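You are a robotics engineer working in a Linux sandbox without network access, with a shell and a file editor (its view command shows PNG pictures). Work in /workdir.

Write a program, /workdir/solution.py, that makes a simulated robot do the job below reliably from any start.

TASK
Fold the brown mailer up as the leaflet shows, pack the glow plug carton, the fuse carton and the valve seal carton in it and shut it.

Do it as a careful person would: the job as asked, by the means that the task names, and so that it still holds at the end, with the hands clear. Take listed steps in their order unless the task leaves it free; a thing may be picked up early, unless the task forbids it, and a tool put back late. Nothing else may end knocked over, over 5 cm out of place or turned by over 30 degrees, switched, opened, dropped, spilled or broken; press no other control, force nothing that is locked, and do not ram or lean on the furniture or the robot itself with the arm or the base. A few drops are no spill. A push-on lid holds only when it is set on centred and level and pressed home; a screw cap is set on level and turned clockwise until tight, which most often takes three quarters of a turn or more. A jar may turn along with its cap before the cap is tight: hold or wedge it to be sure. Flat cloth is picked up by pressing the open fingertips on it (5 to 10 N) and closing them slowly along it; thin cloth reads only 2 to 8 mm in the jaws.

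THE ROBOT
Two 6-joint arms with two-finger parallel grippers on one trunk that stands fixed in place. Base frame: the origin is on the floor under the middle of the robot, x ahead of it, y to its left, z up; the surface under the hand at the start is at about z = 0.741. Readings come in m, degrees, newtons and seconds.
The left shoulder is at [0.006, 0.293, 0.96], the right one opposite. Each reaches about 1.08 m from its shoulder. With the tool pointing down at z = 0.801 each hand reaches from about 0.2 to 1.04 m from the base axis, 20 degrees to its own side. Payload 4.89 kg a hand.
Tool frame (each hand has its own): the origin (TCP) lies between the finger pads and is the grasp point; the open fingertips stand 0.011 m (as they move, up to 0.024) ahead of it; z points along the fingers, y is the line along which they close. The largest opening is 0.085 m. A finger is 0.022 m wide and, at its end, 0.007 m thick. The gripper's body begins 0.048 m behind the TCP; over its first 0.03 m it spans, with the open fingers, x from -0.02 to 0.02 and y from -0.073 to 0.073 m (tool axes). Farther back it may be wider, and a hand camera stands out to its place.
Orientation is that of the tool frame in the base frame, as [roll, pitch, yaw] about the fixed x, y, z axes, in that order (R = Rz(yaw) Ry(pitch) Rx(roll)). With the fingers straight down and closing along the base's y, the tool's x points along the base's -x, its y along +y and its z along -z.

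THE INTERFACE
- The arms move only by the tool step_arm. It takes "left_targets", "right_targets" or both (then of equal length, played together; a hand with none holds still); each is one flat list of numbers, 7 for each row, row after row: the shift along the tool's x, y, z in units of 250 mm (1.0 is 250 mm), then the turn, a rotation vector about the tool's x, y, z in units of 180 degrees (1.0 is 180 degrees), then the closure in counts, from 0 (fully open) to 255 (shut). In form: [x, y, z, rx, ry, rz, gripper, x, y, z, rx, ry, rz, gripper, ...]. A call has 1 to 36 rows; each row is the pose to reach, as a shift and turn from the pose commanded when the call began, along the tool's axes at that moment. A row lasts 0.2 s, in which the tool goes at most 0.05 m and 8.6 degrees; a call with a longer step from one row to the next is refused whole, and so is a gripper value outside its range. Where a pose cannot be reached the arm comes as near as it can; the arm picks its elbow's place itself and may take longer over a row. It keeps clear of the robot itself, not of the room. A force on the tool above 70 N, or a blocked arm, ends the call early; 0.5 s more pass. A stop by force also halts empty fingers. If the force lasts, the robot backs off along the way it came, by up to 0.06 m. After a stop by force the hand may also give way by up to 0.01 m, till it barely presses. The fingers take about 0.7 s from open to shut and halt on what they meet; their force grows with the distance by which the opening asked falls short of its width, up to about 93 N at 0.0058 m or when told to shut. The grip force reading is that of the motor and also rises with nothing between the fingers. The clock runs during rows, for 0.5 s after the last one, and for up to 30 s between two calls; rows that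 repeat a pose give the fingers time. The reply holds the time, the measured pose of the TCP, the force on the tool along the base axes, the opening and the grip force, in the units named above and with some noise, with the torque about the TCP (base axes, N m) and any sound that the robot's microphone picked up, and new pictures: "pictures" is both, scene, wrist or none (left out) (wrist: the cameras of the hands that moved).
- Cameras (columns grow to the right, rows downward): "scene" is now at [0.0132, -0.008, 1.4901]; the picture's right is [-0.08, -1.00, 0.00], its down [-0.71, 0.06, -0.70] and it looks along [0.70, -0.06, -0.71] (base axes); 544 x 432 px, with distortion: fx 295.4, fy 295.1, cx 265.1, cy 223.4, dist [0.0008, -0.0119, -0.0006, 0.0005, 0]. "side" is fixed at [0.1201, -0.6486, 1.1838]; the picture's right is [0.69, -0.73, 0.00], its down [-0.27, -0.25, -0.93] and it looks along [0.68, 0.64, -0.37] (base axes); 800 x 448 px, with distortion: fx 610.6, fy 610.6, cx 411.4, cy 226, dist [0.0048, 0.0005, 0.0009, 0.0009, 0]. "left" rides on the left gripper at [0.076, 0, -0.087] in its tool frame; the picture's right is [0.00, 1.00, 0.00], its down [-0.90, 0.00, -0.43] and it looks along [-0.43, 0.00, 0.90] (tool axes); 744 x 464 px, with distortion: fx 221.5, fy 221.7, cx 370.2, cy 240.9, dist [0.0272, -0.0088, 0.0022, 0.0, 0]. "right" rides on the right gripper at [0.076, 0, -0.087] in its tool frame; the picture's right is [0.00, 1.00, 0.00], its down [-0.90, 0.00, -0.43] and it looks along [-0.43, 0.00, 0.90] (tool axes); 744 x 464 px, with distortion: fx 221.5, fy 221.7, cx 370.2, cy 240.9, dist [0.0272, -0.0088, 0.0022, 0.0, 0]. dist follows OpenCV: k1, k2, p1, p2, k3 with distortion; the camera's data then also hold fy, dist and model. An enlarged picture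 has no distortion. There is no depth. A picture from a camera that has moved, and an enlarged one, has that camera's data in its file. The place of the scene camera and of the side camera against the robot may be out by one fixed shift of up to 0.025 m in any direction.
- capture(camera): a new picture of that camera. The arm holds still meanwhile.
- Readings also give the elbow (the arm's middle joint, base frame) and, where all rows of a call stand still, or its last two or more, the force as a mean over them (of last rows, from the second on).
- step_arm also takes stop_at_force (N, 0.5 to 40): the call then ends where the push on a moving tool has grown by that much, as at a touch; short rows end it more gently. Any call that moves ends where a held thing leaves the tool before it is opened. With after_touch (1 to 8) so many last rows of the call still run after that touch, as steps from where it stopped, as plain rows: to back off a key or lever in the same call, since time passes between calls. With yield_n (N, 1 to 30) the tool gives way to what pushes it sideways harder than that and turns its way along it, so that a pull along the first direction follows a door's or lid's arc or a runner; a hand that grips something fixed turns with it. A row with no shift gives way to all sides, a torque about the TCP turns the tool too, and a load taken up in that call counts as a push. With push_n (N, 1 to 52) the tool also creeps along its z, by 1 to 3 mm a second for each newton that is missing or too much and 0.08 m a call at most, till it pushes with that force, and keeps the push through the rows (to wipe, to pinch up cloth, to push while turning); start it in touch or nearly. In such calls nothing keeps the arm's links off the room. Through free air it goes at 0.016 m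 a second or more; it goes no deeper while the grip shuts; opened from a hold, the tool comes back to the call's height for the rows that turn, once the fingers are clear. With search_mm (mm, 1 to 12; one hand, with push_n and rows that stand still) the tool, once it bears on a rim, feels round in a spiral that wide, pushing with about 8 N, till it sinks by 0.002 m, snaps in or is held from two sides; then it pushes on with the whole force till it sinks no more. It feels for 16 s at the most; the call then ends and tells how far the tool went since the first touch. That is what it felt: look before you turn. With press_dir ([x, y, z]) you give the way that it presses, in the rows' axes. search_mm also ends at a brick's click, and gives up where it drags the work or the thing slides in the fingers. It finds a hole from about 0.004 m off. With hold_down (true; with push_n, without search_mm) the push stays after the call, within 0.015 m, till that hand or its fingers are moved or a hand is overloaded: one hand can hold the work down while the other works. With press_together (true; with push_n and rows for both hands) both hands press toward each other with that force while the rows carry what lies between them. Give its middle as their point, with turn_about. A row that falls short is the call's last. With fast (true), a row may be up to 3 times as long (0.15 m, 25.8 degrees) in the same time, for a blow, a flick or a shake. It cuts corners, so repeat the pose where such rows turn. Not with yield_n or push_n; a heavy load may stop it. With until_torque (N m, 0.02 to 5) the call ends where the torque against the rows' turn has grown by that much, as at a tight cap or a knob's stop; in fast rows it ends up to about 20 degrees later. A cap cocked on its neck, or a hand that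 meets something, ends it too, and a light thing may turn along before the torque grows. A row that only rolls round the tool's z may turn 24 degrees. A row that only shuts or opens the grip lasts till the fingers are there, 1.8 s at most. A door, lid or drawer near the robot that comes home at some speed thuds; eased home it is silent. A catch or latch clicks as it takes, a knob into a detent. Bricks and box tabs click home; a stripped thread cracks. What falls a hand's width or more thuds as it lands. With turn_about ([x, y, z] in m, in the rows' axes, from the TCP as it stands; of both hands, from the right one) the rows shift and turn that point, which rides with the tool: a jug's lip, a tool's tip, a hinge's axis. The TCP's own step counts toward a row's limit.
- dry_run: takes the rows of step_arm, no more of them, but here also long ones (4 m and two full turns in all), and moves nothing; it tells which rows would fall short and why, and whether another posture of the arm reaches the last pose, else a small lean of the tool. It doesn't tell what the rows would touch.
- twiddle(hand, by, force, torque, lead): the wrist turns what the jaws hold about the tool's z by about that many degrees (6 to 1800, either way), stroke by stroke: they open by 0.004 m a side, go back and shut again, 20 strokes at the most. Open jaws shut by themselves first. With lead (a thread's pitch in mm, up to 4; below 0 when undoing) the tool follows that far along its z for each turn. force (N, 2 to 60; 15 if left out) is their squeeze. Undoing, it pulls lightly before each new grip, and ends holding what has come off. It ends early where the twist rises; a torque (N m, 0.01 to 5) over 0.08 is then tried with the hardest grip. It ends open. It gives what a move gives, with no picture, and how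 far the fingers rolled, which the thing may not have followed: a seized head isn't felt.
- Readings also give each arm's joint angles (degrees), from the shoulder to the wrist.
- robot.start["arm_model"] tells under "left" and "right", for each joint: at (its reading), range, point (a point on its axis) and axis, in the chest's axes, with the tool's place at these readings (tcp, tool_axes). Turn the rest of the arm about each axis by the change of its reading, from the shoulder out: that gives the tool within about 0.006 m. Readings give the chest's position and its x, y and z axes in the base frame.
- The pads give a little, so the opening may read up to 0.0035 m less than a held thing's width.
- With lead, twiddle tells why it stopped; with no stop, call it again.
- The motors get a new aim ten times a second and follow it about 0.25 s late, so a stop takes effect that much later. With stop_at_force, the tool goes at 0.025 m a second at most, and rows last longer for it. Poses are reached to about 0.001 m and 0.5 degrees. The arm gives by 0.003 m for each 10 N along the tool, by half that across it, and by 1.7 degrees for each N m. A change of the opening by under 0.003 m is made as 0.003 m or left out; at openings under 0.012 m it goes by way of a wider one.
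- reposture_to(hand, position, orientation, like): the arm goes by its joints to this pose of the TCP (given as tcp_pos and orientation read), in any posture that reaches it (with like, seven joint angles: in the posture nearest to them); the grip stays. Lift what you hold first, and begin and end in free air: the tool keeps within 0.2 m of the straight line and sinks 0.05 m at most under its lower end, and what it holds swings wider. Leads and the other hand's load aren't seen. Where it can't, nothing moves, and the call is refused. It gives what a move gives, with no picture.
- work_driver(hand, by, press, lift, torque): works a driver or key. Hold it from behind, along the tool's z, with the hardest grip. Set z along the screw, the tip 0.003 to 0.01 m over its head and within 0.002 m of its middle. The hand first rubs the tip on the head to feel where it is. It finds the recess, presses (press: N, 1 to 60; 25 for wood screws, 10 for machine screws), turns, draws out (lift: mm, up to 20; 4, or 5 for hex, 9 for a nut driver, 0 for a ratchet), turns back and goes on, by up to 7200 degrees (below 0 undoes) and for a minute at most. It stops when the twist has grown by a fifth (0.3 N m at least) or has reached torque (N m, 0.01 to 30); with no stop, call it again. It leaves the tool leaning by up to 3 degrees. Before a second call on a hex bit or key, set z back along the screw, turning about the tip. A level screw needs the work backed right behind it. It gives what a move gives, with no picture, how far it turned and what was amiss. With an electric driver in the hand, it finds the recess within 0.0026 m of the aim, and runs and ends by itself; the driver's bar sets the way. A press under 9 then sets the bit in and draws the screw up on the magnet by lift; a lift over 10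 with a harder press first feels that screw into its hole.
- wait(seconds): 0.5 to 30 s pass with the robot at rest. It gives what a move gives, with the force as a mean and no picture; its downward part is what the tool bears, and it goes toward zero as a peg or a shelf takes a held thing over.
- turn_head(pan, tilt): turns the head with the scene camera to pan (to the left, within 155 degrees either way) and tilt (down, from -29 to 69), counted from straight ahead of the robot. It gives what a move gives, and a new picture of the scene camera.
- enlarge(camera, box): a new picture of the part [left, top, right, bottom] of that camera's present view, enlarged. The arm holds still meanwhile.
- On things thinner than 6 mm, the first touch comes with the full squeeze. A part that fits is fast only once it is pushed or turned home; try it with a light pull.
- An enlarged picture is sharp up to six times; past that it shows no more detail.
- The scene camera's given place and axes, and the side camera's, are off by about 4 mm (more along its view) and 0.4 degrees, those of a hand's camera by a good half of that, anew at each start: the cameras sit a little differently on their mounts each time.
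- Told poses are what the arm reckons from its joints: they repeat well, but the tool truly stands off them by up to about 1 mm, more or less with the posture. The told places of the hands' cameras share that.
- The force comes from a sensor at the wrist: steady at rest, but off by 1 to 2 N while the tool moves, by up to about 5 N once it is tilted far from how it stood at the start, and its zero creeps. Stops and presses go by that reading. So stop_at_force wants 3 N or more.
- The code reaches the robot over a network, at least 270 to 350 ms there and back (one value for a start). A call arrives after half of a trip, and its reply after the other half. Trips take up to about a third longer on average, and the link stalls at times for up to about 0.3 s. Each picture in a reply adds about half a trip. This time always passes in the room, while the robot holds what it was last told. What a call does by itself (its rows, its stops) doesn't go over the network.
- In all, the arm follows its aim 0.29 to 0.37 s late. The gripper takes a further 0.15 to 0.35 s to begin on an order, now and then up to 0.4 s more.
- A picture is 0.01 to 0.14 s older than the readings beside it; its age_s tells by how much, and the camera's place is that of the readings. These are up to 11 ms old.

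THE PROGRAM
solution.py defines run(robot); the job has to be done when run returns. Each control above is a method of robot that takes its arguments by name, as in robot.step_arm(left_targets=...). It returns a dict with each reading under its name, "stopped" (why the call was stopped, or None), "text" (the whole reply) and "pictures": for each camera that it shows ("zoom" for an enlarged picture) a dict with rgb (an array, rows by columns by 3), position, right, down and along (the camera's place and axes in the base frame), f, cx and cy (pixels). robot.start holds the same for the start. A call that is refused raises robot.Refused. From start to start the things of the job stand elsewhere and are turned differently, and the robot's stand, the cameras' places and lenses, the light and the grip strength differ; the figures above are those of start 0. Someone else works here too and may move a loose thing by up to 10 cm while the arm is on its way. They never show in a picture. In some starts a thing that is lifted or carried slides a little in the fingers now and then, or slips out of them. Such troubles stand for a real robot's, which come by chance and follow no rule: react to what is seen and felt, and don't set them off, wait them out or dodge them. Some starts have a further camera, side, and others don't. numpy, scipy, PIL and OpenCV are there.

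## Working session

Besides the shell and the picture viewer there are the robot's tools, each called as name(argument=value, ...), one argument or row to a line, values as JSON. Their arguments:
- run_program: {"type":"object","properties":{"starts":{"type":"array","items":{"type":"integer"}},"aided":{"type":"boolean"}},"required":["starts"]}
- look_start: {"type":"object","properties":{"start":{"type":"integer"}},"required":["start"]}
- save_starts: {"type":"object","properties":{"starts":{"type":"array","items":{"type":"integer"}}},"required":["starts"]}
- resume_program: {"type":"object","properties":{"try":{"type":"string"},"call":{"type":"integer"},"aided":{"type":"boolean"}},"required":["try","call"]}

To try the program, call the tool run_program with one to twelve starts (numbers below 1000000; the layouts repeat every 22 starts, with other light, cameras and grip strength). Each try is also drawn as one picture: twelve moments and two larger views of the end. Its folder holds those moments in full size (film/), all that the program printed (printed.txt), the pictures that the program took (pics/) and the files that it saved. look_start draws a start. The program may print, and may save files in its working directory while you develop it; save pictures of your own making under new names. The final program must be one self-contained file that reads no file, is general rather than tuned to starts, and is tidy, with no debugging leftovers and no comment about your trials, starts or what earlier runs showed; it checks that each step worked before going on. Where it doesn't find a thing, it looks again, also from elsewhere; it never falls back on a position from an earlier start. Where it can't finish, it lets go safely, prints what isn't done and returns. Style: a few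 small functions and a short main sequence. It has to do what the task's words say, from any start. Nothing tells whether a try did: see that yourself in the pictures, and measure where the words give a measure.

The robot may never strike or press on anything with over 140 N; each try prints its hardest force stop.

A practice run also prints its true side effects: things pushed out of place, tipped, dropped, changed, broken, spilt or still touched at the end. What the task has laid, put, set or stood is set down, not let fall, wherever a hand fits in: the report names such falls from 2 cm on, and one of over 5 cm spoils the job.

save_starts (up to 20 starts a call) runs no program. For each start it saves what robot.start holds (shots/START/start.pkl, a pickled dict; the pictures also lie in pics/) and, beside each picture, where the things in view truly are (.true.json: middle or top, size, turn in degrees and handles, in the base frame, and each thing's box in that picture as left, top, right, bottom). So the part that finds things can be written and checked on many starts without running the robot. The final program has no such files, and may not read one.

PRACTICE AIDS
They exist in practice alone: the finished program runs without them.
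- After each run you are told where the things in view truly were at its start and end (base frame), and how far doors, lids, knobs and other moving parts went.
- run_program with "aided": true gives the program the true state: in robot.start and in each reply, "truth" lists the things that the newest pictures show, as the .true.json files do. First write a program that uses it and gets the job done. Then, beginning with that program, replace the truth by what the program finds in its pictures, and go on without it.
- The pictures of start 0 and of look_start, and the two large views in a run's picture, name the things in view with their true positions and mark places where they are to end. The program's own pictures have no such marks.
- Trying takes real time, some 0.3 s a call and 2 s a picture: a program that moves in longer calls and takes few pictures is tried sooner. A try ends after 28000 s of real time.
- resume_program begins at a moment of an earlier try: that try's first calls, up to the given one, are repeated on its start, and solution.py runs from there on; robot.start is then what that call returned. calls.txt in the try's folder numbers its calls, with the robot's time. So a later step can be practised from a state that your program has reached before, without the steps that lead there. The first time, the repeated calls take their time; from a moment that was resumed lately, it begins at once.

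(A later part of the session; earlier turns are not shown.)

```bash
cd /workdir && cat src/2vision.py
```

```text
# ---------------------------------------------------------------- seeing

def grid(*axes):
    return np.stack(np.meshgrid(*axes, indexing="ij"), axis=-1).astype(float)


def span(reach, step):
    return step * np.arange(-(reach // step), reach // step + 1)


def sample(image, pixels):
    """An image's values at pixels; NaN outside it."""
    spots = np.float32(pixels).reshape(len(pixels), -1, 2)
    values = cv2.remap(image, spots, None, cv2.INTER_LINEAR, borderValue=(np.nan,) * 4)
    return values.reshape(pixels.shape[:-1] + image.shape[2:])


class Camera:
    """A camera with its colour cast and the error of its mount (shift and turn in its own axes)."""

    def __init__(self, arms, name):
        self.arms, self.name, self.cast, self.error, self.last = arms, name, np.ones(3), np.zeros(6), None

    def view(self):
        self.last = View(self, self.arms.robot.capture(camera=self.name)["pictures"][self.name])
        return self.last

    def close_up(self, points):
        """An enlarged view of points, for a camera that has not moved since its last view."""
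        pixels, size = self.last.project(points), self.last.rgb.shape[1::-1]
        corners = np.clip([pixels.min(axis=0) - 10, pixels.max(axis=0) + 10], 0, size)
        reply = self.arms.robot.enlarge(camera=self.name, box=corners.astype(int).ravel().tolist())
        return View(self, reply["pictures"]["zoom"])

    def unknowns(self):
        spreads = (12, 12, 12, 0.4, 0.4, 0.4) if self.name == "scene" else (2, 2, 2.5, 0.25, 0.25, 0.25)
        return [(self.error, k, spread) for k, spread in enumerate(spreads)]


class View:
    def __init__(self, camera, picture):
        self.camera, self.rgb = camera, np.float32(picture["rgb"])
        self.position = 1000 * vec(*picture["position"])
        self.axes = np.column_stack([picture[axis] for axis in ("right", "down", "along")])
        self.focal, self.centre = vec(picture["f"], picture.get("fy", picture["f"])), vec(picture["cx"], picture["cy"])
        self.distortion = picture.get("dist", np.zeros(5))

    def eye(self):
        return self.position + self.axes @ self.camera.error[:3]

    def project(self, points):
        rays = (points - self.eye()) @ (self.axes @ turn(self.camera.error[3:], 1))
        flat = rays[..., :2] / np.maximum(rays[..., 2:], 1)
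        k1, k2, p1, p2, k3 = self.distortion
        r2 = np.minimum(flat[..., :1] ** 2 + flat[..., 1:] ** 2, 4.5)
        stretch = 1 + r2 * (k1 + r2 * (k2 + r2 * k3)) + 2 * (flat @ (p2, p1))[..., None]
        return (flat * stretch + r2 * (p2, p1)) * self.focal + self.centre

    def at(self, image, points):
        return sample(image, self.project(points))

    def colours(self):
        return cv2.GaussianBlur(self.rgb, (0, 0), 0.7) / np.float32(self.camera.cast)

    def balance(self, points):
        """Take the camera's colour cast from points that lie mostly on the grey table."""
        colours = self.at(self.rgb, points).reshape(-1, 3)
        tints = colours[colours.mean(axis=1) > 45]
        tints /= tints.mean(axis=1, keepdims=True)
        warmth = tints[:, 0] - tints[:, 2]
        self.camera.cast = np.median(tints[warmth < np.percentile(warmth, 60)], axis=0)


def edges_of(faces):
    """Start and end of every edge of some convex faces, and the normal of its face."""
    counts = list(map(len, faces))
    starts, ends = np.vstack(faces), np.vstack([part for face in faces for part in (face[1:], face[:1])])
    first = np.cumsum([0] + counts[:-1])
    normals = unit(np.cross(ends[first] - starts[first], ends[first + 1] - starts[first + 1]))
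    return starts, ends, np.repeat(normals, counts, axis=0), first


def cover(edges, eye, rays):
    """How far behind a face's plane the ends of rays lie, at the most, of the faces in their line of sight."""
    starts, ends, normals, first = edges
    sides = rays @ np.cross(starts - eye, ends - eye).T
    meets = np.minimum.reduceat(sides, first, axis=1) * np.maximum.reduceat(sides, first, axis=1) > 0
    planes = np.sum((starts - eye) * normals, axis=1)[first]
    return np.where(meets, (rays @ normals[first].T - planes) * np.sign(planes), -np.inf).max(axis=1)


class Sight:
    """The short pieces of a thing's edges that one view shows, and what the picture holds across them."""

    def __init__(self, thing, view):
        self.thing, self.view, self.colours, self.mask = thing, view, view.colours(), thing.mask(view)

    def pick(self, edges):
        starts, ends, normals, first = edges
        eye, lengths = self.view.eye(), np.linalg.norm(ends - starts, axis=1)
        counts = np.round(lengths / self.thing.piece).astype(int)
        edge = np.repeat(np.arange(len(starts)), counts)
        share = ((np.arange(len(edge)) - (np.cumsum(counts) - counts)[edge] + 0.5) / counts[edge])[:, None]
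        along = unit(ends - starts)[edge]
        outward = np.cross(along, normals[edge])
        rays = starts[edge] + share * (ends - starts)[edge] - eye
        beyond, within = (cover(edges, eye, rays + way * outward) for way in (5, -4))
        shown = (beyond < -1.5) & (within < 1) & np.isfinite(self.view.at(self.mask, eye + rays))
        self.edge, self.share, self.free = edge[shown], share[shown], np.isinf(beyond[shown])
        facing = -np.sum(unit(rays) * normals[edge], axis=1, keepdims=True)[shown]
        self.lift = self.thing.thickness / 2 * np.clip(3 * facing, -1, 1)
        points = self.points(edges)
        self.pixels = self.view.project(points)
        self.along = self.view.project(points + along[shown]) - self.pixels
        normal = unit(self.along[:, ::-1] * (1, -1))
        sideways = unit(np.cross(along, rays))[shown]
        sideways *= np.where(np.sum(sideways * outward[shown], axis=1, keepdims=True) < 0, -1, 1)
        self.across = normal * np.sum(normal * (self.view.project(points + sideways) - self.pixels), axis=1)[:, None]
        self.grain = 1 / np.linalg.norm(self.across, axis=1)
        return shown.any()

    def points(self, edges):
        starts, ends, normals = (part[self.edge] for part in edges[:3])
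        return starts + self.share * (ends - starts) + self.lift * normals

    def shifts(self, edges):
        """How far outward the pieces seem to move, in millimetres, if the edges lie like this."""
        return np.sum((self.view.project(self.points(edges)) - self.pixels) * self.across, axis=1) * self.grain ** 2

    def strength(self, offsets):
        """How much the picture looks like each piece's edge at offsets outward from it, from 0 to 1."""
        def profile(image, pixels):
            steps = (offsets + pixels * np.maximum(self.grain, 0.6)[:, None])[..., None, None]
            spread = np.linspace(-0.4, 0.4, 5)[:, None] * self.thing.piece * self.along[:, None, None]
            return sample(image, self.pixels[:, None, None] + steps * self.across[:, None, None] + spread).mean(axis=2)
        inner, outer = profile(self.colours, -1), profile(self.colours, 1)
        change = np.linalg.norm((inner - outer) @ vec((0.33, 1.5, 0), (0.33, 0, 1), (0.33, -1.5, -1)), axis=-1)
        light = (profile(self.colours, -3) + profile(self.colours, 3)).mean(axis=-1) + 30
        contrast = change ** 2 / (change ** 2 + (0.08 * light) ** 2)
        ending = np.clip(profile(self.mask, -3) - profile(self.mask, 3), -0.3, 0.7)
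        return np.nan_to_num(contrast * (0.3 + ending * self.free[:, None])), np.nan_to_num(change)


class Thing(Frame):
    """Something on the table that is found by laying the edges of its faces over pictures."""

    def sights(self, views):
        return [Sight(self, view) for view in views]

    def visible(self, sights):
        edges = edges_of(self.faces())
        return [sight for sight in sights if sight.pick(edges)]

    def agreement(self, sights):
        """For each visible piece of edge, how well the pictures bear it out."""
        offsets = span(4, 1)
        return np.concatenate([[0]] + [(sight.strength(offsets)[0] * np.exp(-offsets ** 2 / 18)).max(axis=1)
                                       for sight in self.visible(sights)])

    def score(self, sights):
        return np.sum(self.agreement(sights) - 0.15)

    def variant(self, origin, turned=0):
        other = copy.copy(self)
        other.origin, other.yaw, other.shape = vec(*origin), self.yaw + turned, self.shape.copy()
        return other

    def become(self, variant):
        self.origin, self.yaw, self.shape = variant.origin, variant.yaw, variant.shape

    def search(self, sights, reach, swing, step):
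        """The variant, on a coarse grid of places round this one, whose outline fits best."""
        shifts, options = grid(span(reach, step), span(reach, step), [0]).reshape(-1, 1, 3), {}
        radius = np.linalg.norm(np.vstack(self.faces()).std(axis=0))
        for turned in span(swing, np.degrees(1.2 * step / radius)):
            other = self.variant(self.origin, turned)
            votes = -np.linalg.norm(shifts[:, 0], axis=1) / reach
            for sight in other.visible(sights):
                some = np.flatnonzero(sight.free)[::2]
                if len(some):
                    pixels = sight.view.project(sight.points(edges_of(other.faces()))[some] + shifts)
                    inner, outer = (sample(sight.mask, pixels + way * step * sight.across[some]) for way in (-1, 1))
                    votes += np.nansum(inner - outer, axis=1)
            other.origin += shifts[votes.argmax(), 0]
            options[other] = votes.max()
        return max(options, key=options.get)

    def fit(self, sights, unknowns=(), blurs=(6, 2.5, 1.5)):
        """Adjust the place, and unknowns given as (holder, key, spread), till the edges lie on the pictures' edges."""
        unknowns = [(self.origin, 0, 15), (self.origin, 1, 15), (vars(self), "yaw", 8), *unknowns]
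        total = np.zeros(len(unknowns))
        for widest in blurs:
            seen, offsets = self.visible(sights), span(2.5 * widest + 1, 0.5)
            if not seen:
                return
            strength, change = map(np.vstack, zip(*[sight.strength(offsets) for sight in seen]))
            peaks = strength * (change >= maximum_filter1d(change, 5, mode="constant", cval=np.inf)) + 1e-9
            noise = 1 + (0.4 * np.concatenate([sight.grain for sight in seen])) ** 2
            slopes = []
            for holder, key, spread in unknowns:
                holder[key] += spread / 100
                edges = edges_of(self.faces())
                slopes.append(100 * np.concatenate([sight.shifts(edges) for sight in seen]))
                holder[key] -= spread / 100
            slopes, step = np.array(slopes), np.zeros(len(unknowns))
            for blur in np.geomspace(widest, 0.5, 15):
                near = peaks * np.exp(-(offsets - (step @ slopes)[:, None]) ** 2 / (2 * (noise + blur ** 2))[:, None])
                targets = near ** 2 @ offsets / (np.sum(near ** 2, axis=1) + 1e-30)
                weighted = slopes * 0.3 * near.max(axis=1) / (noise + blur ** 2)
                step = np.linalg.solve(weighted @ slopes.T + np.eye(len(step)), weighted @ targets - total)
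            total += step
            for (holder, key, spread), amount in zip(unknowns, step):
                holder[key] += spread * amount

    def keep_best(self, sights, rivals):
        """Fit this thing and some variants of it, and take over one that fits clearly better."""
        for thing in (self, *rivals):
            thing.fit(sights, thing.unknowns())
        self.become(max((self, *rivals), key=lambda thing: thing.score(sights) + 2 * (thing is self)))


class Table(Thing):
    """The table top; its origin is the work place on its near edge, and its shape is its left and right end and depth."""
    piece, thickness, shape = 30, 0, vec(-600, 600, 730)

    def faces(self):
        left, right, depth = self.shape
        return [self.at(np.insert(strip(left, right, 0, depth), 2, 0, axis=1))]

    def mask(self, view):
        red, green, blue = cv2.split(view.colours())
        return np.clip(1.3 - 8 * np.abs(red - blue) / (green + 30), 0, 1) * np.clip(green / 25 - 1.4, 0, 1)

    def edge_contrast(self, views):
        """How much lighter it is just inside the near edge than just outside."""
        points = self.at(grid(span(520, 8), (-2, 2), [0])[:, :, 0])
        light = np.log(8 + np.vstack([view.at(view.rgb, points).mean(axis=2) for view in views]))
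        return np.nanmean(np.clip(light[:, 1] - light[:, 0], -0.6, 0.6))

    def find(self, views):
        sights = self.sights(views)
        rough = self.search(sights, 240, 15, 20)
        rough.fit(sights, [(rough.shape, k, 25) for k in range(3)], blurs=(20, 10, 5))
        options = [rough.variant(rough.at((0, v, 0)), turned) for v in span(16, 1) for turned in span(1.5, 0.15)]
        self.become(max(options, key=lambda table: table.edge_contrast(views)))
        return self.edge_contrast(views) > 0.15

    def work_at(self, y):
        along = (y - self.origin[1]) / sin(self.yaw)
        self.origin, self.shape = self.at((along, 0, 0)), self.shape - (along, along, 0)

    def spots(self, margin, depth, step):
        across = np.arange(self.shape[0] + margin, self.shape[1] - margin, step)
        return self.at(grid(across, np.arange(margin, depth, step), [0])[:, :, 0])


CARTONS = {"valve seal": (140, 20, (50, 62, 17), -1), "fuse": (2, 60, (45, 70, 16), 1),
           "glow plug": (48, 85, (30, 106, 18), 0)}


class Carton(Thing):
    """A carton with its hue, least chroma, usual shape (width, length, height) and the side where it is packed."""
    piece, thickness, packed = 8, 0, False

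    def __init__(self, table, name):
        super().__init__(table.arms, table.origin, table.yaw)
        self.name, (self.hue, self.chroma, self.usual, self.side) = name, CARTONS[name]

    def faces(self):
        foot, top = (self.at(np.insert(strip(-0.5, 0.5, -0.5, 0.5), 2, z, axis=1) * self.shape) for z in (0, 1))
        return [top] + [vec(foot[k - 1], foot[k], top[k], top[k - 1]) for k in range(4)]

    def footprint(self):
        return self.at(grid(span(0.5, 0.5), span(0.5, 0.25), [0]).reshape(-1, 3) * self.shape)

    def unknowns(self):
        return [(self.shape, k, 0.06 * size) for k, size in enumerate(self.usual)]

    def tint(self, view, palest=0.25, chroma=0):
        hue, saturation, value = cv2.split(cv2.cvtColor(view.colours(), cv2.COLOR_RGB2HSV))
        tests = 3 - np.abs(wrap(hue - self.hue)) / 7, 6 * (saturation - palest), value / 25 - 0.6
        return np.clip(tests, 0, 1).prod(axis=0) * (saturation * value > chroma)

    def mask(self, view):
        return np.clip(self.tint(view, 0.08) + np.maximum(view.colours().max(axis=2) / 35 - 4.5, 0), 0, 1)

    def measure(self, views, centre, reach):
        sights, self.shape = self.sights(views), vec(*self.usual)
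        rival = self.variant(centre).search(sights, reach, 90, 4)
        self.keep_best(sights, [rival, rival.variant(rival.origin, 90).search(sights, 12, 0, 3)])
        return self.agreement(sights).mean()

    def find(self, views, box):
        """Find the carton by its colour, on the table or else in the mailer."""
        spots = box.table.spots(15, 460, 5)
        tops, inside = spots + (0, 0, 12), box.at(grid(span(70, 2), span(36, 2), [25]))
        tints = [view.at(self.tint(view), tops) * box.leaves_free(view, tops) for view in views]
        evidence = cv2.GaussianBlur(np.nansum(tints, axis=0), (0, 0), 4)
        if evidence.max() > 0.25 and self.measure(views, spots.reshape(-1, 3)[evidence.argmax()], 36) > 0.25:
            return True
        self.area = np.nansum([view.at(self.tint(view, chroma=self.chroma), inside) for view in views])
        self.packed = len(box.locked) == 2 and self.area > 120
        return self.packed

    def look(self, hand):
        return self.measure([self.arms.cameras[hand].view()], self.origin, 20) > 0.45


NEAR, WIDE = (110, 20, 8), (300, 60, 10)


class Mailer(Thing):
    """The mailer; its shape holds the angle of each panel's crease, and the loose creases are followed by eye."""
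    piece, thickness = 16, CARD

    def __init__(self, arms, origin):
        super().__init__(arms, origin, -90)
        self.shape, self.loose, self.locked = dict.fromkeys(PANELS, 0.0), set(), set()
        self.table, self.cartons = None, []

    @property
    def folds(self):
        return self.shape

    def swing(self):
        """The turn that would set it square to the table's edge."""
        return wrap(self.table.yaw - self.yaw)

    def faces(self):
        return [self.at(on_panel(name, CORNERS[name], self.folds)) for name in PANELS]

    def unknowns(self):
        return [(self.folds, name, 5) for name in PANELS if name in self.loose]

    def mask(self, view):
        red, _, blue = cv2.split(view.colours())
        return np.clip(7 * (red - blue) / (red + 30) - 0.3, 0, 1)

    def leaves_free(self, view, points):
        rays = points.reshape(-1, 3) - view.eye()
        return np.isinf(cover(edges_of(self.faces()), view.eye(), rays)).reshape(points.shape[:-1])

    def free_creases(self):
        parts = [f"{hand} {part}" for hand in HANDS if hand not in self.locked for part in SIDE_PARTS[:3]]
        walls = [] if self.locked else ["back wall", "front wall"]
        return [*walls, *parts, "lid", "tuck flap", "left lid wing", "right lid wing"]

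    def expect(self, folds, loose=True):
        self.folds.update(folds)
        self.loose = self.loose | set(folds) if loose else self.loose - set(folds)

    def scan(self, sights, name):
        """Try a crease at all its angles."""
        expected, scores = self.folds[name], {}
        for angle in range(-8, 116, 4):
            self.folds[name] = angle
            scores[angle] = self.score(sights) - min(abs(angle - expected) / 15, 1.5)
        self.folds[name] = max(scores, key=scores.get)

    def follow(self, views, creases=(), region=NEAR):
        """Bring the model up to date with some views; tells how well they bear it out."""
        sights = self.sights(views)
        self.keep_best(sights, [self.search(sights, *region)])
        for name in creases:
            self.scan(sights, name)
        self.fit(sights, self.unknowns(), blurs=(3, 1.5))
        return self.agreement(sights).mean()

    def views(self, *more_faces):
        scene, *hands = self.arms.cameras.values()
        return [scene.close_up(np.vstack([*self.faces(), *more_faces]))] + [camera.view() for camera in hands]

    def look(self, worked=()):
        """See where the mailer is, and how the creases just worked on stand; these come with their usual angles."""
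        before = self.faces()
        for region in NEAR, WIDE, NEAR:
            self.expect(worked)
            known = self.origin.copy()
            if self.follow(self.views(*before), worked, region) > 0.25 and np.linalg.norm(self.origin - known) < 25:
                return
        raise Unfinished("the mailer is not to be seen where it was")

    def find_flat(self, views):
        """The first search, which also finds the cameras' colour casts and the table's rough height."""
        for view in views:
            view.balance(self.origin + grid(span(180, 8), span(450, 8), [0]))
        sights = self.sights(views)
        blank = self.search(sights[1:], 360, 180, 12)
        blank.fit(sights, [(blank.origin, 2, 10), *views[0].camera.unknowns()], blurs=(10, 6, 2.5))
        found = blank.agreement(sights).mean() > 0.45
        if found:
            self.become(blank)
        return found


def look_round(arms, found, what):
    """Look over the table from one standpoint after another till something is found; gives the last views."""
    for ahead, apart, lean in ((560, 200, 22), (690, 370, 15), (640, 130, 15)):
        above = Frame(arms, (ahead, 0, TABLE_HEIGHT + 330), -90)
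        above.move({hand: [((SIDE[hand] * apart, 0, 0), aim(lean), 85)] * 3 for hand in HANDS})
        views = [camera.view() for camera in arms.cameras.values()]
        if found(views):
            return views
    raise Unfinished(f"{what} is not to be seen")


def look_for_cartons(box):
    missing = [carton for carton in box.cartons if not carton.packed]

    def found(views):
        if box.follow(views) > 0.25:
            missing[:] = [carton for carton in missing if not carton.find(views, box)]
        return not missing
    look_round(box.arms, found, "a carton")
```

```bash
cd /workdir && sed -n 1,340p src/3steps.py
```

```text
# ---------------------------------------------------------------- holding and moving the mailer

def until(done, step, what, tries=3):
    """Repeat a step until its result is there."""
    for _ in range(tries):
        if done():
            return
        step()
    if not done():
        raise Unfinished(what)


def park(box, *hands):
    """Lift the hands clear, to where their cameras see the mailer."""
    view, ways = Frame(box.arms, (min(box.origin[0], 780), *box.origin[1:]), -90), {}
    for hand in hands:
        pose = view.tip(hand)
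        rest = ((SIDE[hand] * 270, -50, 220), aim(15), pose[2])
        ways[hand] = [offset(pose, 0, 0, max(0, 170 - pose[0][2])), rest, rest, rest]
    view.move(ways)
    for hand in hands:
        box.arms.sync(hand)


def press(frame, force, poses, clear=140):
    """Bring the fingertips down on spots, given as poses, and bear on them."""
    poses = {hand: offset(pose, 0, 0, tip_radius(pose[1])) for hand, pose in poses.items()}
    frame.move({hand: [offset(pose, 0, 0, clear)] + [offset(pose, 0, 0, 12)] * 2
                for hand, pose in poses.items()})
    for hand in poses:
        frame.arms.tare(hand)
    frame.move({hand: [offset(pose, 0, 0, -0.25 * force)] for hand, pose in poses.items()}, step=4)
    frame.arms.bear(force, *poses)


def release(box, *hands):
    box.move({hand: [offset(box.tip(hand), 0, 0, 30)] for hand in hands}, step=10)
    park(box, *hands)


def let_go(box, *hands):
    """Set down what the hands hold, open them and draw them back along their fingers."""
    arms = box.arms
    for hand in hands:
        if arms.holds(hand):
            box.shift(hand, (0, 0, -box.tip(hand)[0][2]), step=4, stop_at_force=4)
        if arms.gripped.pop(hand, 0) or arms.squeeze(hand) > 1.5:
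            arms.jaws(hand, min(85, arms.opening(hand) + 15))
        (_, _, height), attitude, _ = box.tip(hand)
        if height < 200:
            box.shift(hand, -90 * attitude[:, 2], step=5, stop_at_force=30)
    park(box, *hands)


def grip_wall(box, hand):
    """Take hold of a finished side wall."""
    side, attitude = SIDE[hand], aim(24)
    box.go(hand, ((side * 190, -60, 150), attitude, 30), ((side * 95, -60, 125), attitude, 30),
           ((side * 95, -40, 88), attitude, 30))
    box.go(hand, ((side * 95, -20, 45), attitude, 30), step=15)
    box.go(hand, ((side * 95, -20, 42), attitude, 2), step=0.6)
    if not 6 < box.arms.opening(hand) < 14:
        raise Unfinished(f"the {hand} wall is not in the jaws")


def drop_wall(box, hand):
    box.arms.jaws(hand, 30)
    box.shift(hand, (0, -22, 50), step=20)
    box.shift(hand, (SIDE[hand] * 40, -40, 30))
    park(box, hand)


def slide(box, hand, origin, yaw):
    """Move the mailer over the table with the hand that holds it."""
    pose = box.tip(hand)
    box.origin, box.yaw = origin, yaw
    box.go(hand, pose, step=10)


def shove(box, hand, depth):
    """Push the front or back wall at its foot, from inside, till the floor's middle is so far from the table's edge."""
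    u, v, _ = box.table.local(box.origin)
    way = np.sign(depth - v)
    attitude = aim(5 + 5 * way)
    foot = ((0, 44 * way, CARD + tip_radius(attitude)), attitude, 60)
    box.go(hand, offset(foot, 0, -44 * way, 140), offset(foot, 0, -30 * way, 24))
    box.go(hand, offset(foot, 0, -12 * way, 4), foot, step=8)
    slide(box, hand, box.table.at((u, depth, 0)), box.table.yaw)
    box.go(hand, offset(foot, 0, -4 * way, 6), offset(foot, 0, -30 * way, 24), offset(foot, 0, -44 * way, 140))
    park(box, hand)
    box.look()


# ---------------------------------------------------------------- bringing the blank to the table's edge

OVERHANG = 62
NOTCHES = vec((149, -58.5, 0), (149, 58.5, 0), (88, 226, 0))


def safe_depth(swing):
    """How far in a turned blank must lie: a panel that is wholly off the table catches on its edge."""
    depths = [-(vec(*outline) @ (-sin(swing), cos(swing))).max() for *_, outline in PANELS.values()]
    return max(OVERHANG + min(3 * abs(swing), 60), max(depths) + min(abs(swing), 20))


def route(box):
    """Places of the blank on its way: shifted to the work place, then turned square to the table's edge."""
    start = vec(*box.table.local(box.origin)[:2], box.swing())
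    swings = np.linspace(start[2] - np.clip(start[2], -5, 5), 0, int(abs(start[2]) / 4) + 1)
    way = [vec(np.clip(start[0], -20, 20), safe_depth(swing), swing) for swing in swings]
    way[:1] = np.linspace(start, way[0], int(np.linalg.norm(way[0] - start) / 10) + 5)
    return [box.variant(box.table.at((u, v, 0)), start[2] - swing) for u, v, swing in way]


def in_notch(hand, place, notch, camera, clear=1, height=0):
    """Pose with one finger in a notch, touching the table except near its edge; the floor's middle is pinned instead."""
    if not notch.any():
        attitude = aim(30, -35, side=SIDE[hand])
        return Frame(place.arms, place.origin, -90).pose((0, 0, height + tip_radius(attitude)), attitude)
    inward = place.local(vec(*ARM_BASE[hand], place.origin[2])) - notch
    along, outward = vec(cos(camera), sin(camera), 0), np.sign(notch)
    across, finger = outward * (1 - np.abs(along)), notch + (11 + clear) * outward
    lean = np.clip((np.linalg.norm(inward - 21 * across) - WRIST_REACH - 10) / max(4 * unit(inward) @ along, 1), 0, 20)
    height += 11 * sin(lean) + np.interp(place.table.local(place.at(finger))[1], (5, 15), (4, 2))
    return place.pose(finger - 41 * across + (0, 0, height), turn(np.cross(UP, across), 5) @ aim(lean, camera, camera), 60)


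def stroke(places, notches):
    """How many of the places the fingers in these notches reach, whether both end pushing, and the hands' rolls."""
    best = 0, False, None
    for ahead in (0, 35):
        yaw = places[0].yaw + np.clip(places[-1].yaw - places[0].yaw, -ahead, ahead)
        cameras = [90 * round((22 * SIDE[hand] - 180 - yaw) / 90) for hand in HANDS]
        for count, (last, place) in enumerate(zip(places[:1] + places, places), 1):
            left, right = map(in_notch, HANDS, (place, place), notches, cameras)
            pushing = ((place.local(last.at(notches)) - notches)[:, 1] * notches[:, 1] > -1).all()
            room = min(spare_reach("left", left) + 20, spare_reach("right", right) + 20,
                       wrist(left, 130)[1] - wrist(right, 130)[1] - 180)
            if room < 0 or not (pushing or notches[:, 1].prod() <= 0):
                break
            best = max(best, (count, pushing, cameras), key=lambda option: option[:2])
    return best


def plan_drag(box):
    """The longest stroke along the route with both hands in notches, or else a turn about a pinned floor."""
    swing = np.clip(box.swing(), -40, 40)
    pairs = [vec(NOTCHES[a] * (-side, 1, 1), NOTCHES[b] * (side, 1, 1))
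             for a, b in ((1, 1), (0, 1), (1, 0), (0, 0), (0, 2), (2, 0)) for side in (1, -1)]
    levers = NOTCHES * [(side * np.sign(swing), 1, 1) for side in (1, -1, 1)]
    pivots = [np.outer(share, lever) for lever in levers for share in np.eye(2)]
    in_place = [box.variant(box.origin, angle) for angle in np.linspace(0, swing, 11)]
    for places, grips in (route(box), pairs), (in_place, pivots):
        count, _, cameras, notches = max(((*stroke(places, grip), grip) for grip in grips), key=lambda x: x[:2])
        if count >= min(7, len(places)):
            return places[:count], notches, cameras
    raise Unfinished("the blank lies where the hands cannot move it")


def drag_blank(box):
    places, notches, cameras = plan_drag(box)

    def ways(*stops):
        return {hand: [in_notch(hand, place, notch, camera, *gaps) for place, *gaps in stops]
                for hand, notch, camera in zip(HANDS, notches, cameras)}

    def distance(place):
        return sum(np.linalg.norm(way[0][0] - box.arms.goal[hand][0]) for hand, way in ways((place, 1)).items())

    box.arms.move(ways((box, 6, 140), (box, 6, 20)))
    box.arms.move(ways((box, 6), (box, 1)), step=5)
    box.arms.move(ways(*[(place, 1) for place in places]), step=20, stop_at_force=30)
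    box.become(min(places, key=distance))
    box.move({hand: [offset(box.tip(hand), *3 * np.sign(notch))] for hand, notch in zip(HANDS, notches)})
    release(box, *HANDS)
    box.look()


def lay_at_edge(box):
    """Lay the blank square to the table's edge with its front wall overhanging."""
    def done():
        u, v, _ = box.table.local(box.origin)
        return abs(u) < 35 and -6 < v - OVERHANG < 5 and abs(box.swing()) < 1.8
    until(done, lambda: drag_blank(box), "the blank is not at the table's edge", tries=14)


# ---------------------------------------------------------------- front and back walls, ears, side flaps

def rocker(far, near, swing=0):
    """Left hand with one fingertip over the floor and one over the front wall, each at its height."""
    tilt = turn((cos(-135), sin(-135), 0), np.degrees(np.arcsin((near - far) / 86.5)))
    attitude = turn(UP, swing) @ tilt @ aim(50, -135, -135)
    return vec(-72, -35, CARD + tip_radius(attitude) + far) - 43.25 * attitude[:, 1], attitude, 80


def under_lid(angle, v=262, *attitude):
    spot = np.interp(angle, (45, 90), (45, 60)), v
    return behind("back wall", spot, {"back wall": angle}, aim(*attitude or (58, -22)))


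def get_under_lid(box):
    """See-saw the blank on the table's edge, put a finger under its far end and pin the floor."""
    edge = box.variant(box.at((0, OVERHANG - box.table.local(box.origin)[1], 0)))
    start = under_lid(max(12.5, box.folds["back wall"] - 12))
    edge.move({"left": [rocker(120, 110), rocker(30, 10), rocker(30, 10)],
               "right": [offset(start, 145, 0, 110), offset(start, 145, 0, 8)]})
    box.arms.tare("left")
    flat = box.folds["back wall"] < 22
    if flat:
        edge.go("left", rocker(11, -13), step=3)
    box.go("right", offset(start, 15, 0, 0), step=20)
    if flat:
        edge.go("left", rocker(2, -12), step=2)
    edge.go("left", rocker(-5, 3), rocker(-5, 3, 8), rocker(-5, 3, 16), step=4)
    box.go("right", start, step=8)
    edge.go("left", *[rocker(-5, 3, swing) for swing in (24, 32, 40)], rocker(-7, -7, 45), step=4)
    box.arms.bear(30, "left")


def fold_back_wall(box):
    if box.folds["back wall"] < 8:
        lay_at_edge(box)
    get_under_lid(box)
    keys = vec((95, 262, 58, -22, -90), (108, 240, 40, -10, -60), (120, 200, 22, 10, -30),
               (126, 150, 15, 20, -15), (130, 110, 15, 20, -15)).T

    def over(angle):
        return under_lid(angle, *[np.interp(angle, keys[0], key) for key in keys[1:]])

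    box.sweep("right", over, max(14, box.folds["back wall"] - 12), 105, 22)
    box.sweep("right", over, 105, 148, 22)
    box.go("right", under_lid(133, 125, 15, 20, -15), under_lid(115, 150, 30, 0, -50),
           under_lid(95, 170, 55, 0), under_lid(62, 175, 60, 15), step=15)
    box.shift("right", (130, 0, 0))
    box.shift("left", (0, 0, 25), step=10)
    box.shift("left", (0, -30, 30))
    park(box, *HANDS)
    box.look({"back wall": 73, "lid": 0})


def fold_front_wall(box):
    attitude = aim(48, -135, -135)

    def under(angle):
        return behind("front wall", (-50, -108), {"front wall": angle}, attitude)

    box.go("left", ((-50, -147, 110), attitude), ((-50, -147, 20), attitude))
    press(box, 32, {"right": ((45, 26, CARD), aim(6), 60)})
    box.go("left", ((-50, -147, -32), attitude), ((-50, -108, -32), attitude), step=12)
    box.sweep("left", under, -25, 148, 32)
    box.sweep("left", under, 148, 55, 9)
    box.shift("left", (-20, -20, 30))
    park(box, "left")
    release(box, "right")
    box.look({"front wall": 68})


def fold_ear(box, hand, end):
    side, name, angles = SIDE[hand], f"{hand} {end} ear", range(0, 151, 30)
    v, leans, towards = {"back": (80, (50, 50, 48, 45, 35, 25), (25, 5, -10, -18, -30, -50)),
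                         "front": (-80, (50, 48, 45, 40, 25, 14), (-25, -10, 0, 10, 25, 60))}[end]

    def against(angle, gap=0):
        attitude = aim(np.interp(angle, angles, leans), np.interp(angle, angles, towards), side=side)
        return behind(name, (side * 137, v), {"front wall": 75, "back wall": 75, name: angle}, attitude, gap)

    start = against(0, 22)
    box.go(hand, offset(start, side * 45, 0, 130), offset(start, side * 45, 0, 10))
    box.go(hand, start, step=20)
    box.sweep(hand, against, -6, 158, 26, step=8)
    box.sweep(hand, against, 158, 60, 8)
    box.shift(hand, (side * 45, 0, 80))


def fold_ears(box, hand):
    def open_ends():
        return [end for end in ("back", "front") if box.folds[f"{hand} {end} ear"] < 68]

    def step():
        for end in open_ends():
            fold_ear(box, hand, end)
        park(box, hand)
        box.look({hand + " back ear": 80, hand + " front ear": 80})
    until(lambda: not open_ends(), step, f"the {hand} ears are not folded in")


def crease_side(box, hand):
    """Lift a side flap by the corner that overhangs the table, so that it stays off the table."""
    side, name = SIDE[hand], hand + " outer wall"
    attitude = aim(50, -42, -70, side)

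    def under(angle):
        return behind(name, (side * 152, -40), {name: angle}, attitude)

    start = ((side * 150, -40, -46), attitude)
    box.go(hand, offset(start, side * 30, -38, 140), offset(start, side * 30, -38, 8))
    box.go(hand, start, step=12)
    box.sweep(hand, under, -28, 90, 25)
    box.sweep(hand, under, 90, 30, 8)
    box.shift(hand, (side * 35, -42, 20))
    park(box, hand)
    box.look({name: 41})


def prepare_side(box, hand):
    """Fold one side's ears in and raise its flap, while the other hand bears on the floor."""
    holder, side = OTHER[hand], SIDE[hand]
    until(lambda: 2 < box.table.local(box.at((side * 150, 0, 0)))[1] < 18, lambda: shove(box, holder, 10),
          f"the {hand} flap does not overhang the table")
    press(box, 28, {holder: ((-side * 38, 8, CARD), aim(15, 0, 0, -side), 30)})
    fold_ears(box, hand)
    until(lambda: box.folds[hand + " outer wall"] > 33, lambda: crease_side(box, hand), f"the {hand} flap lies flat")
    release(box, holder)
    box.look()


def prepare_sides(box):
    for hand in HANDS:
        prepare_side(box, hand)
    until(lambda: box.table.local(box.origin)[1] > 70, lambda: shove(box, "left", 95), "the mailer overhangs")


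# ---------------------------------------------------------------- side walls

def draw_walls_up(box, hand):
    """Bear on one side's ears and pinch them together, which stands the front and back walls up."""
    side = SIDE[hand]

    def on_ears(share):
        return (side * (101 - 7 * share), 0, 67 - 13 * share), aim(0, 0, 0, side), 85 - 64 * share

    box.go(hand, offset(on_ears(0), 0, 0, 100), offset(on_ears(0), 0, 0, 18))
    box.go(hand, on_ears(0), step=4)
    box.sweep(hand, on_ears, 0, 0.7, 6)


def roll_side(box, hand):
    """Stand a side flap up, bend it over the ears and swing its end down inside."""
    side, attitude = SIDE[hand], aim(28)
```

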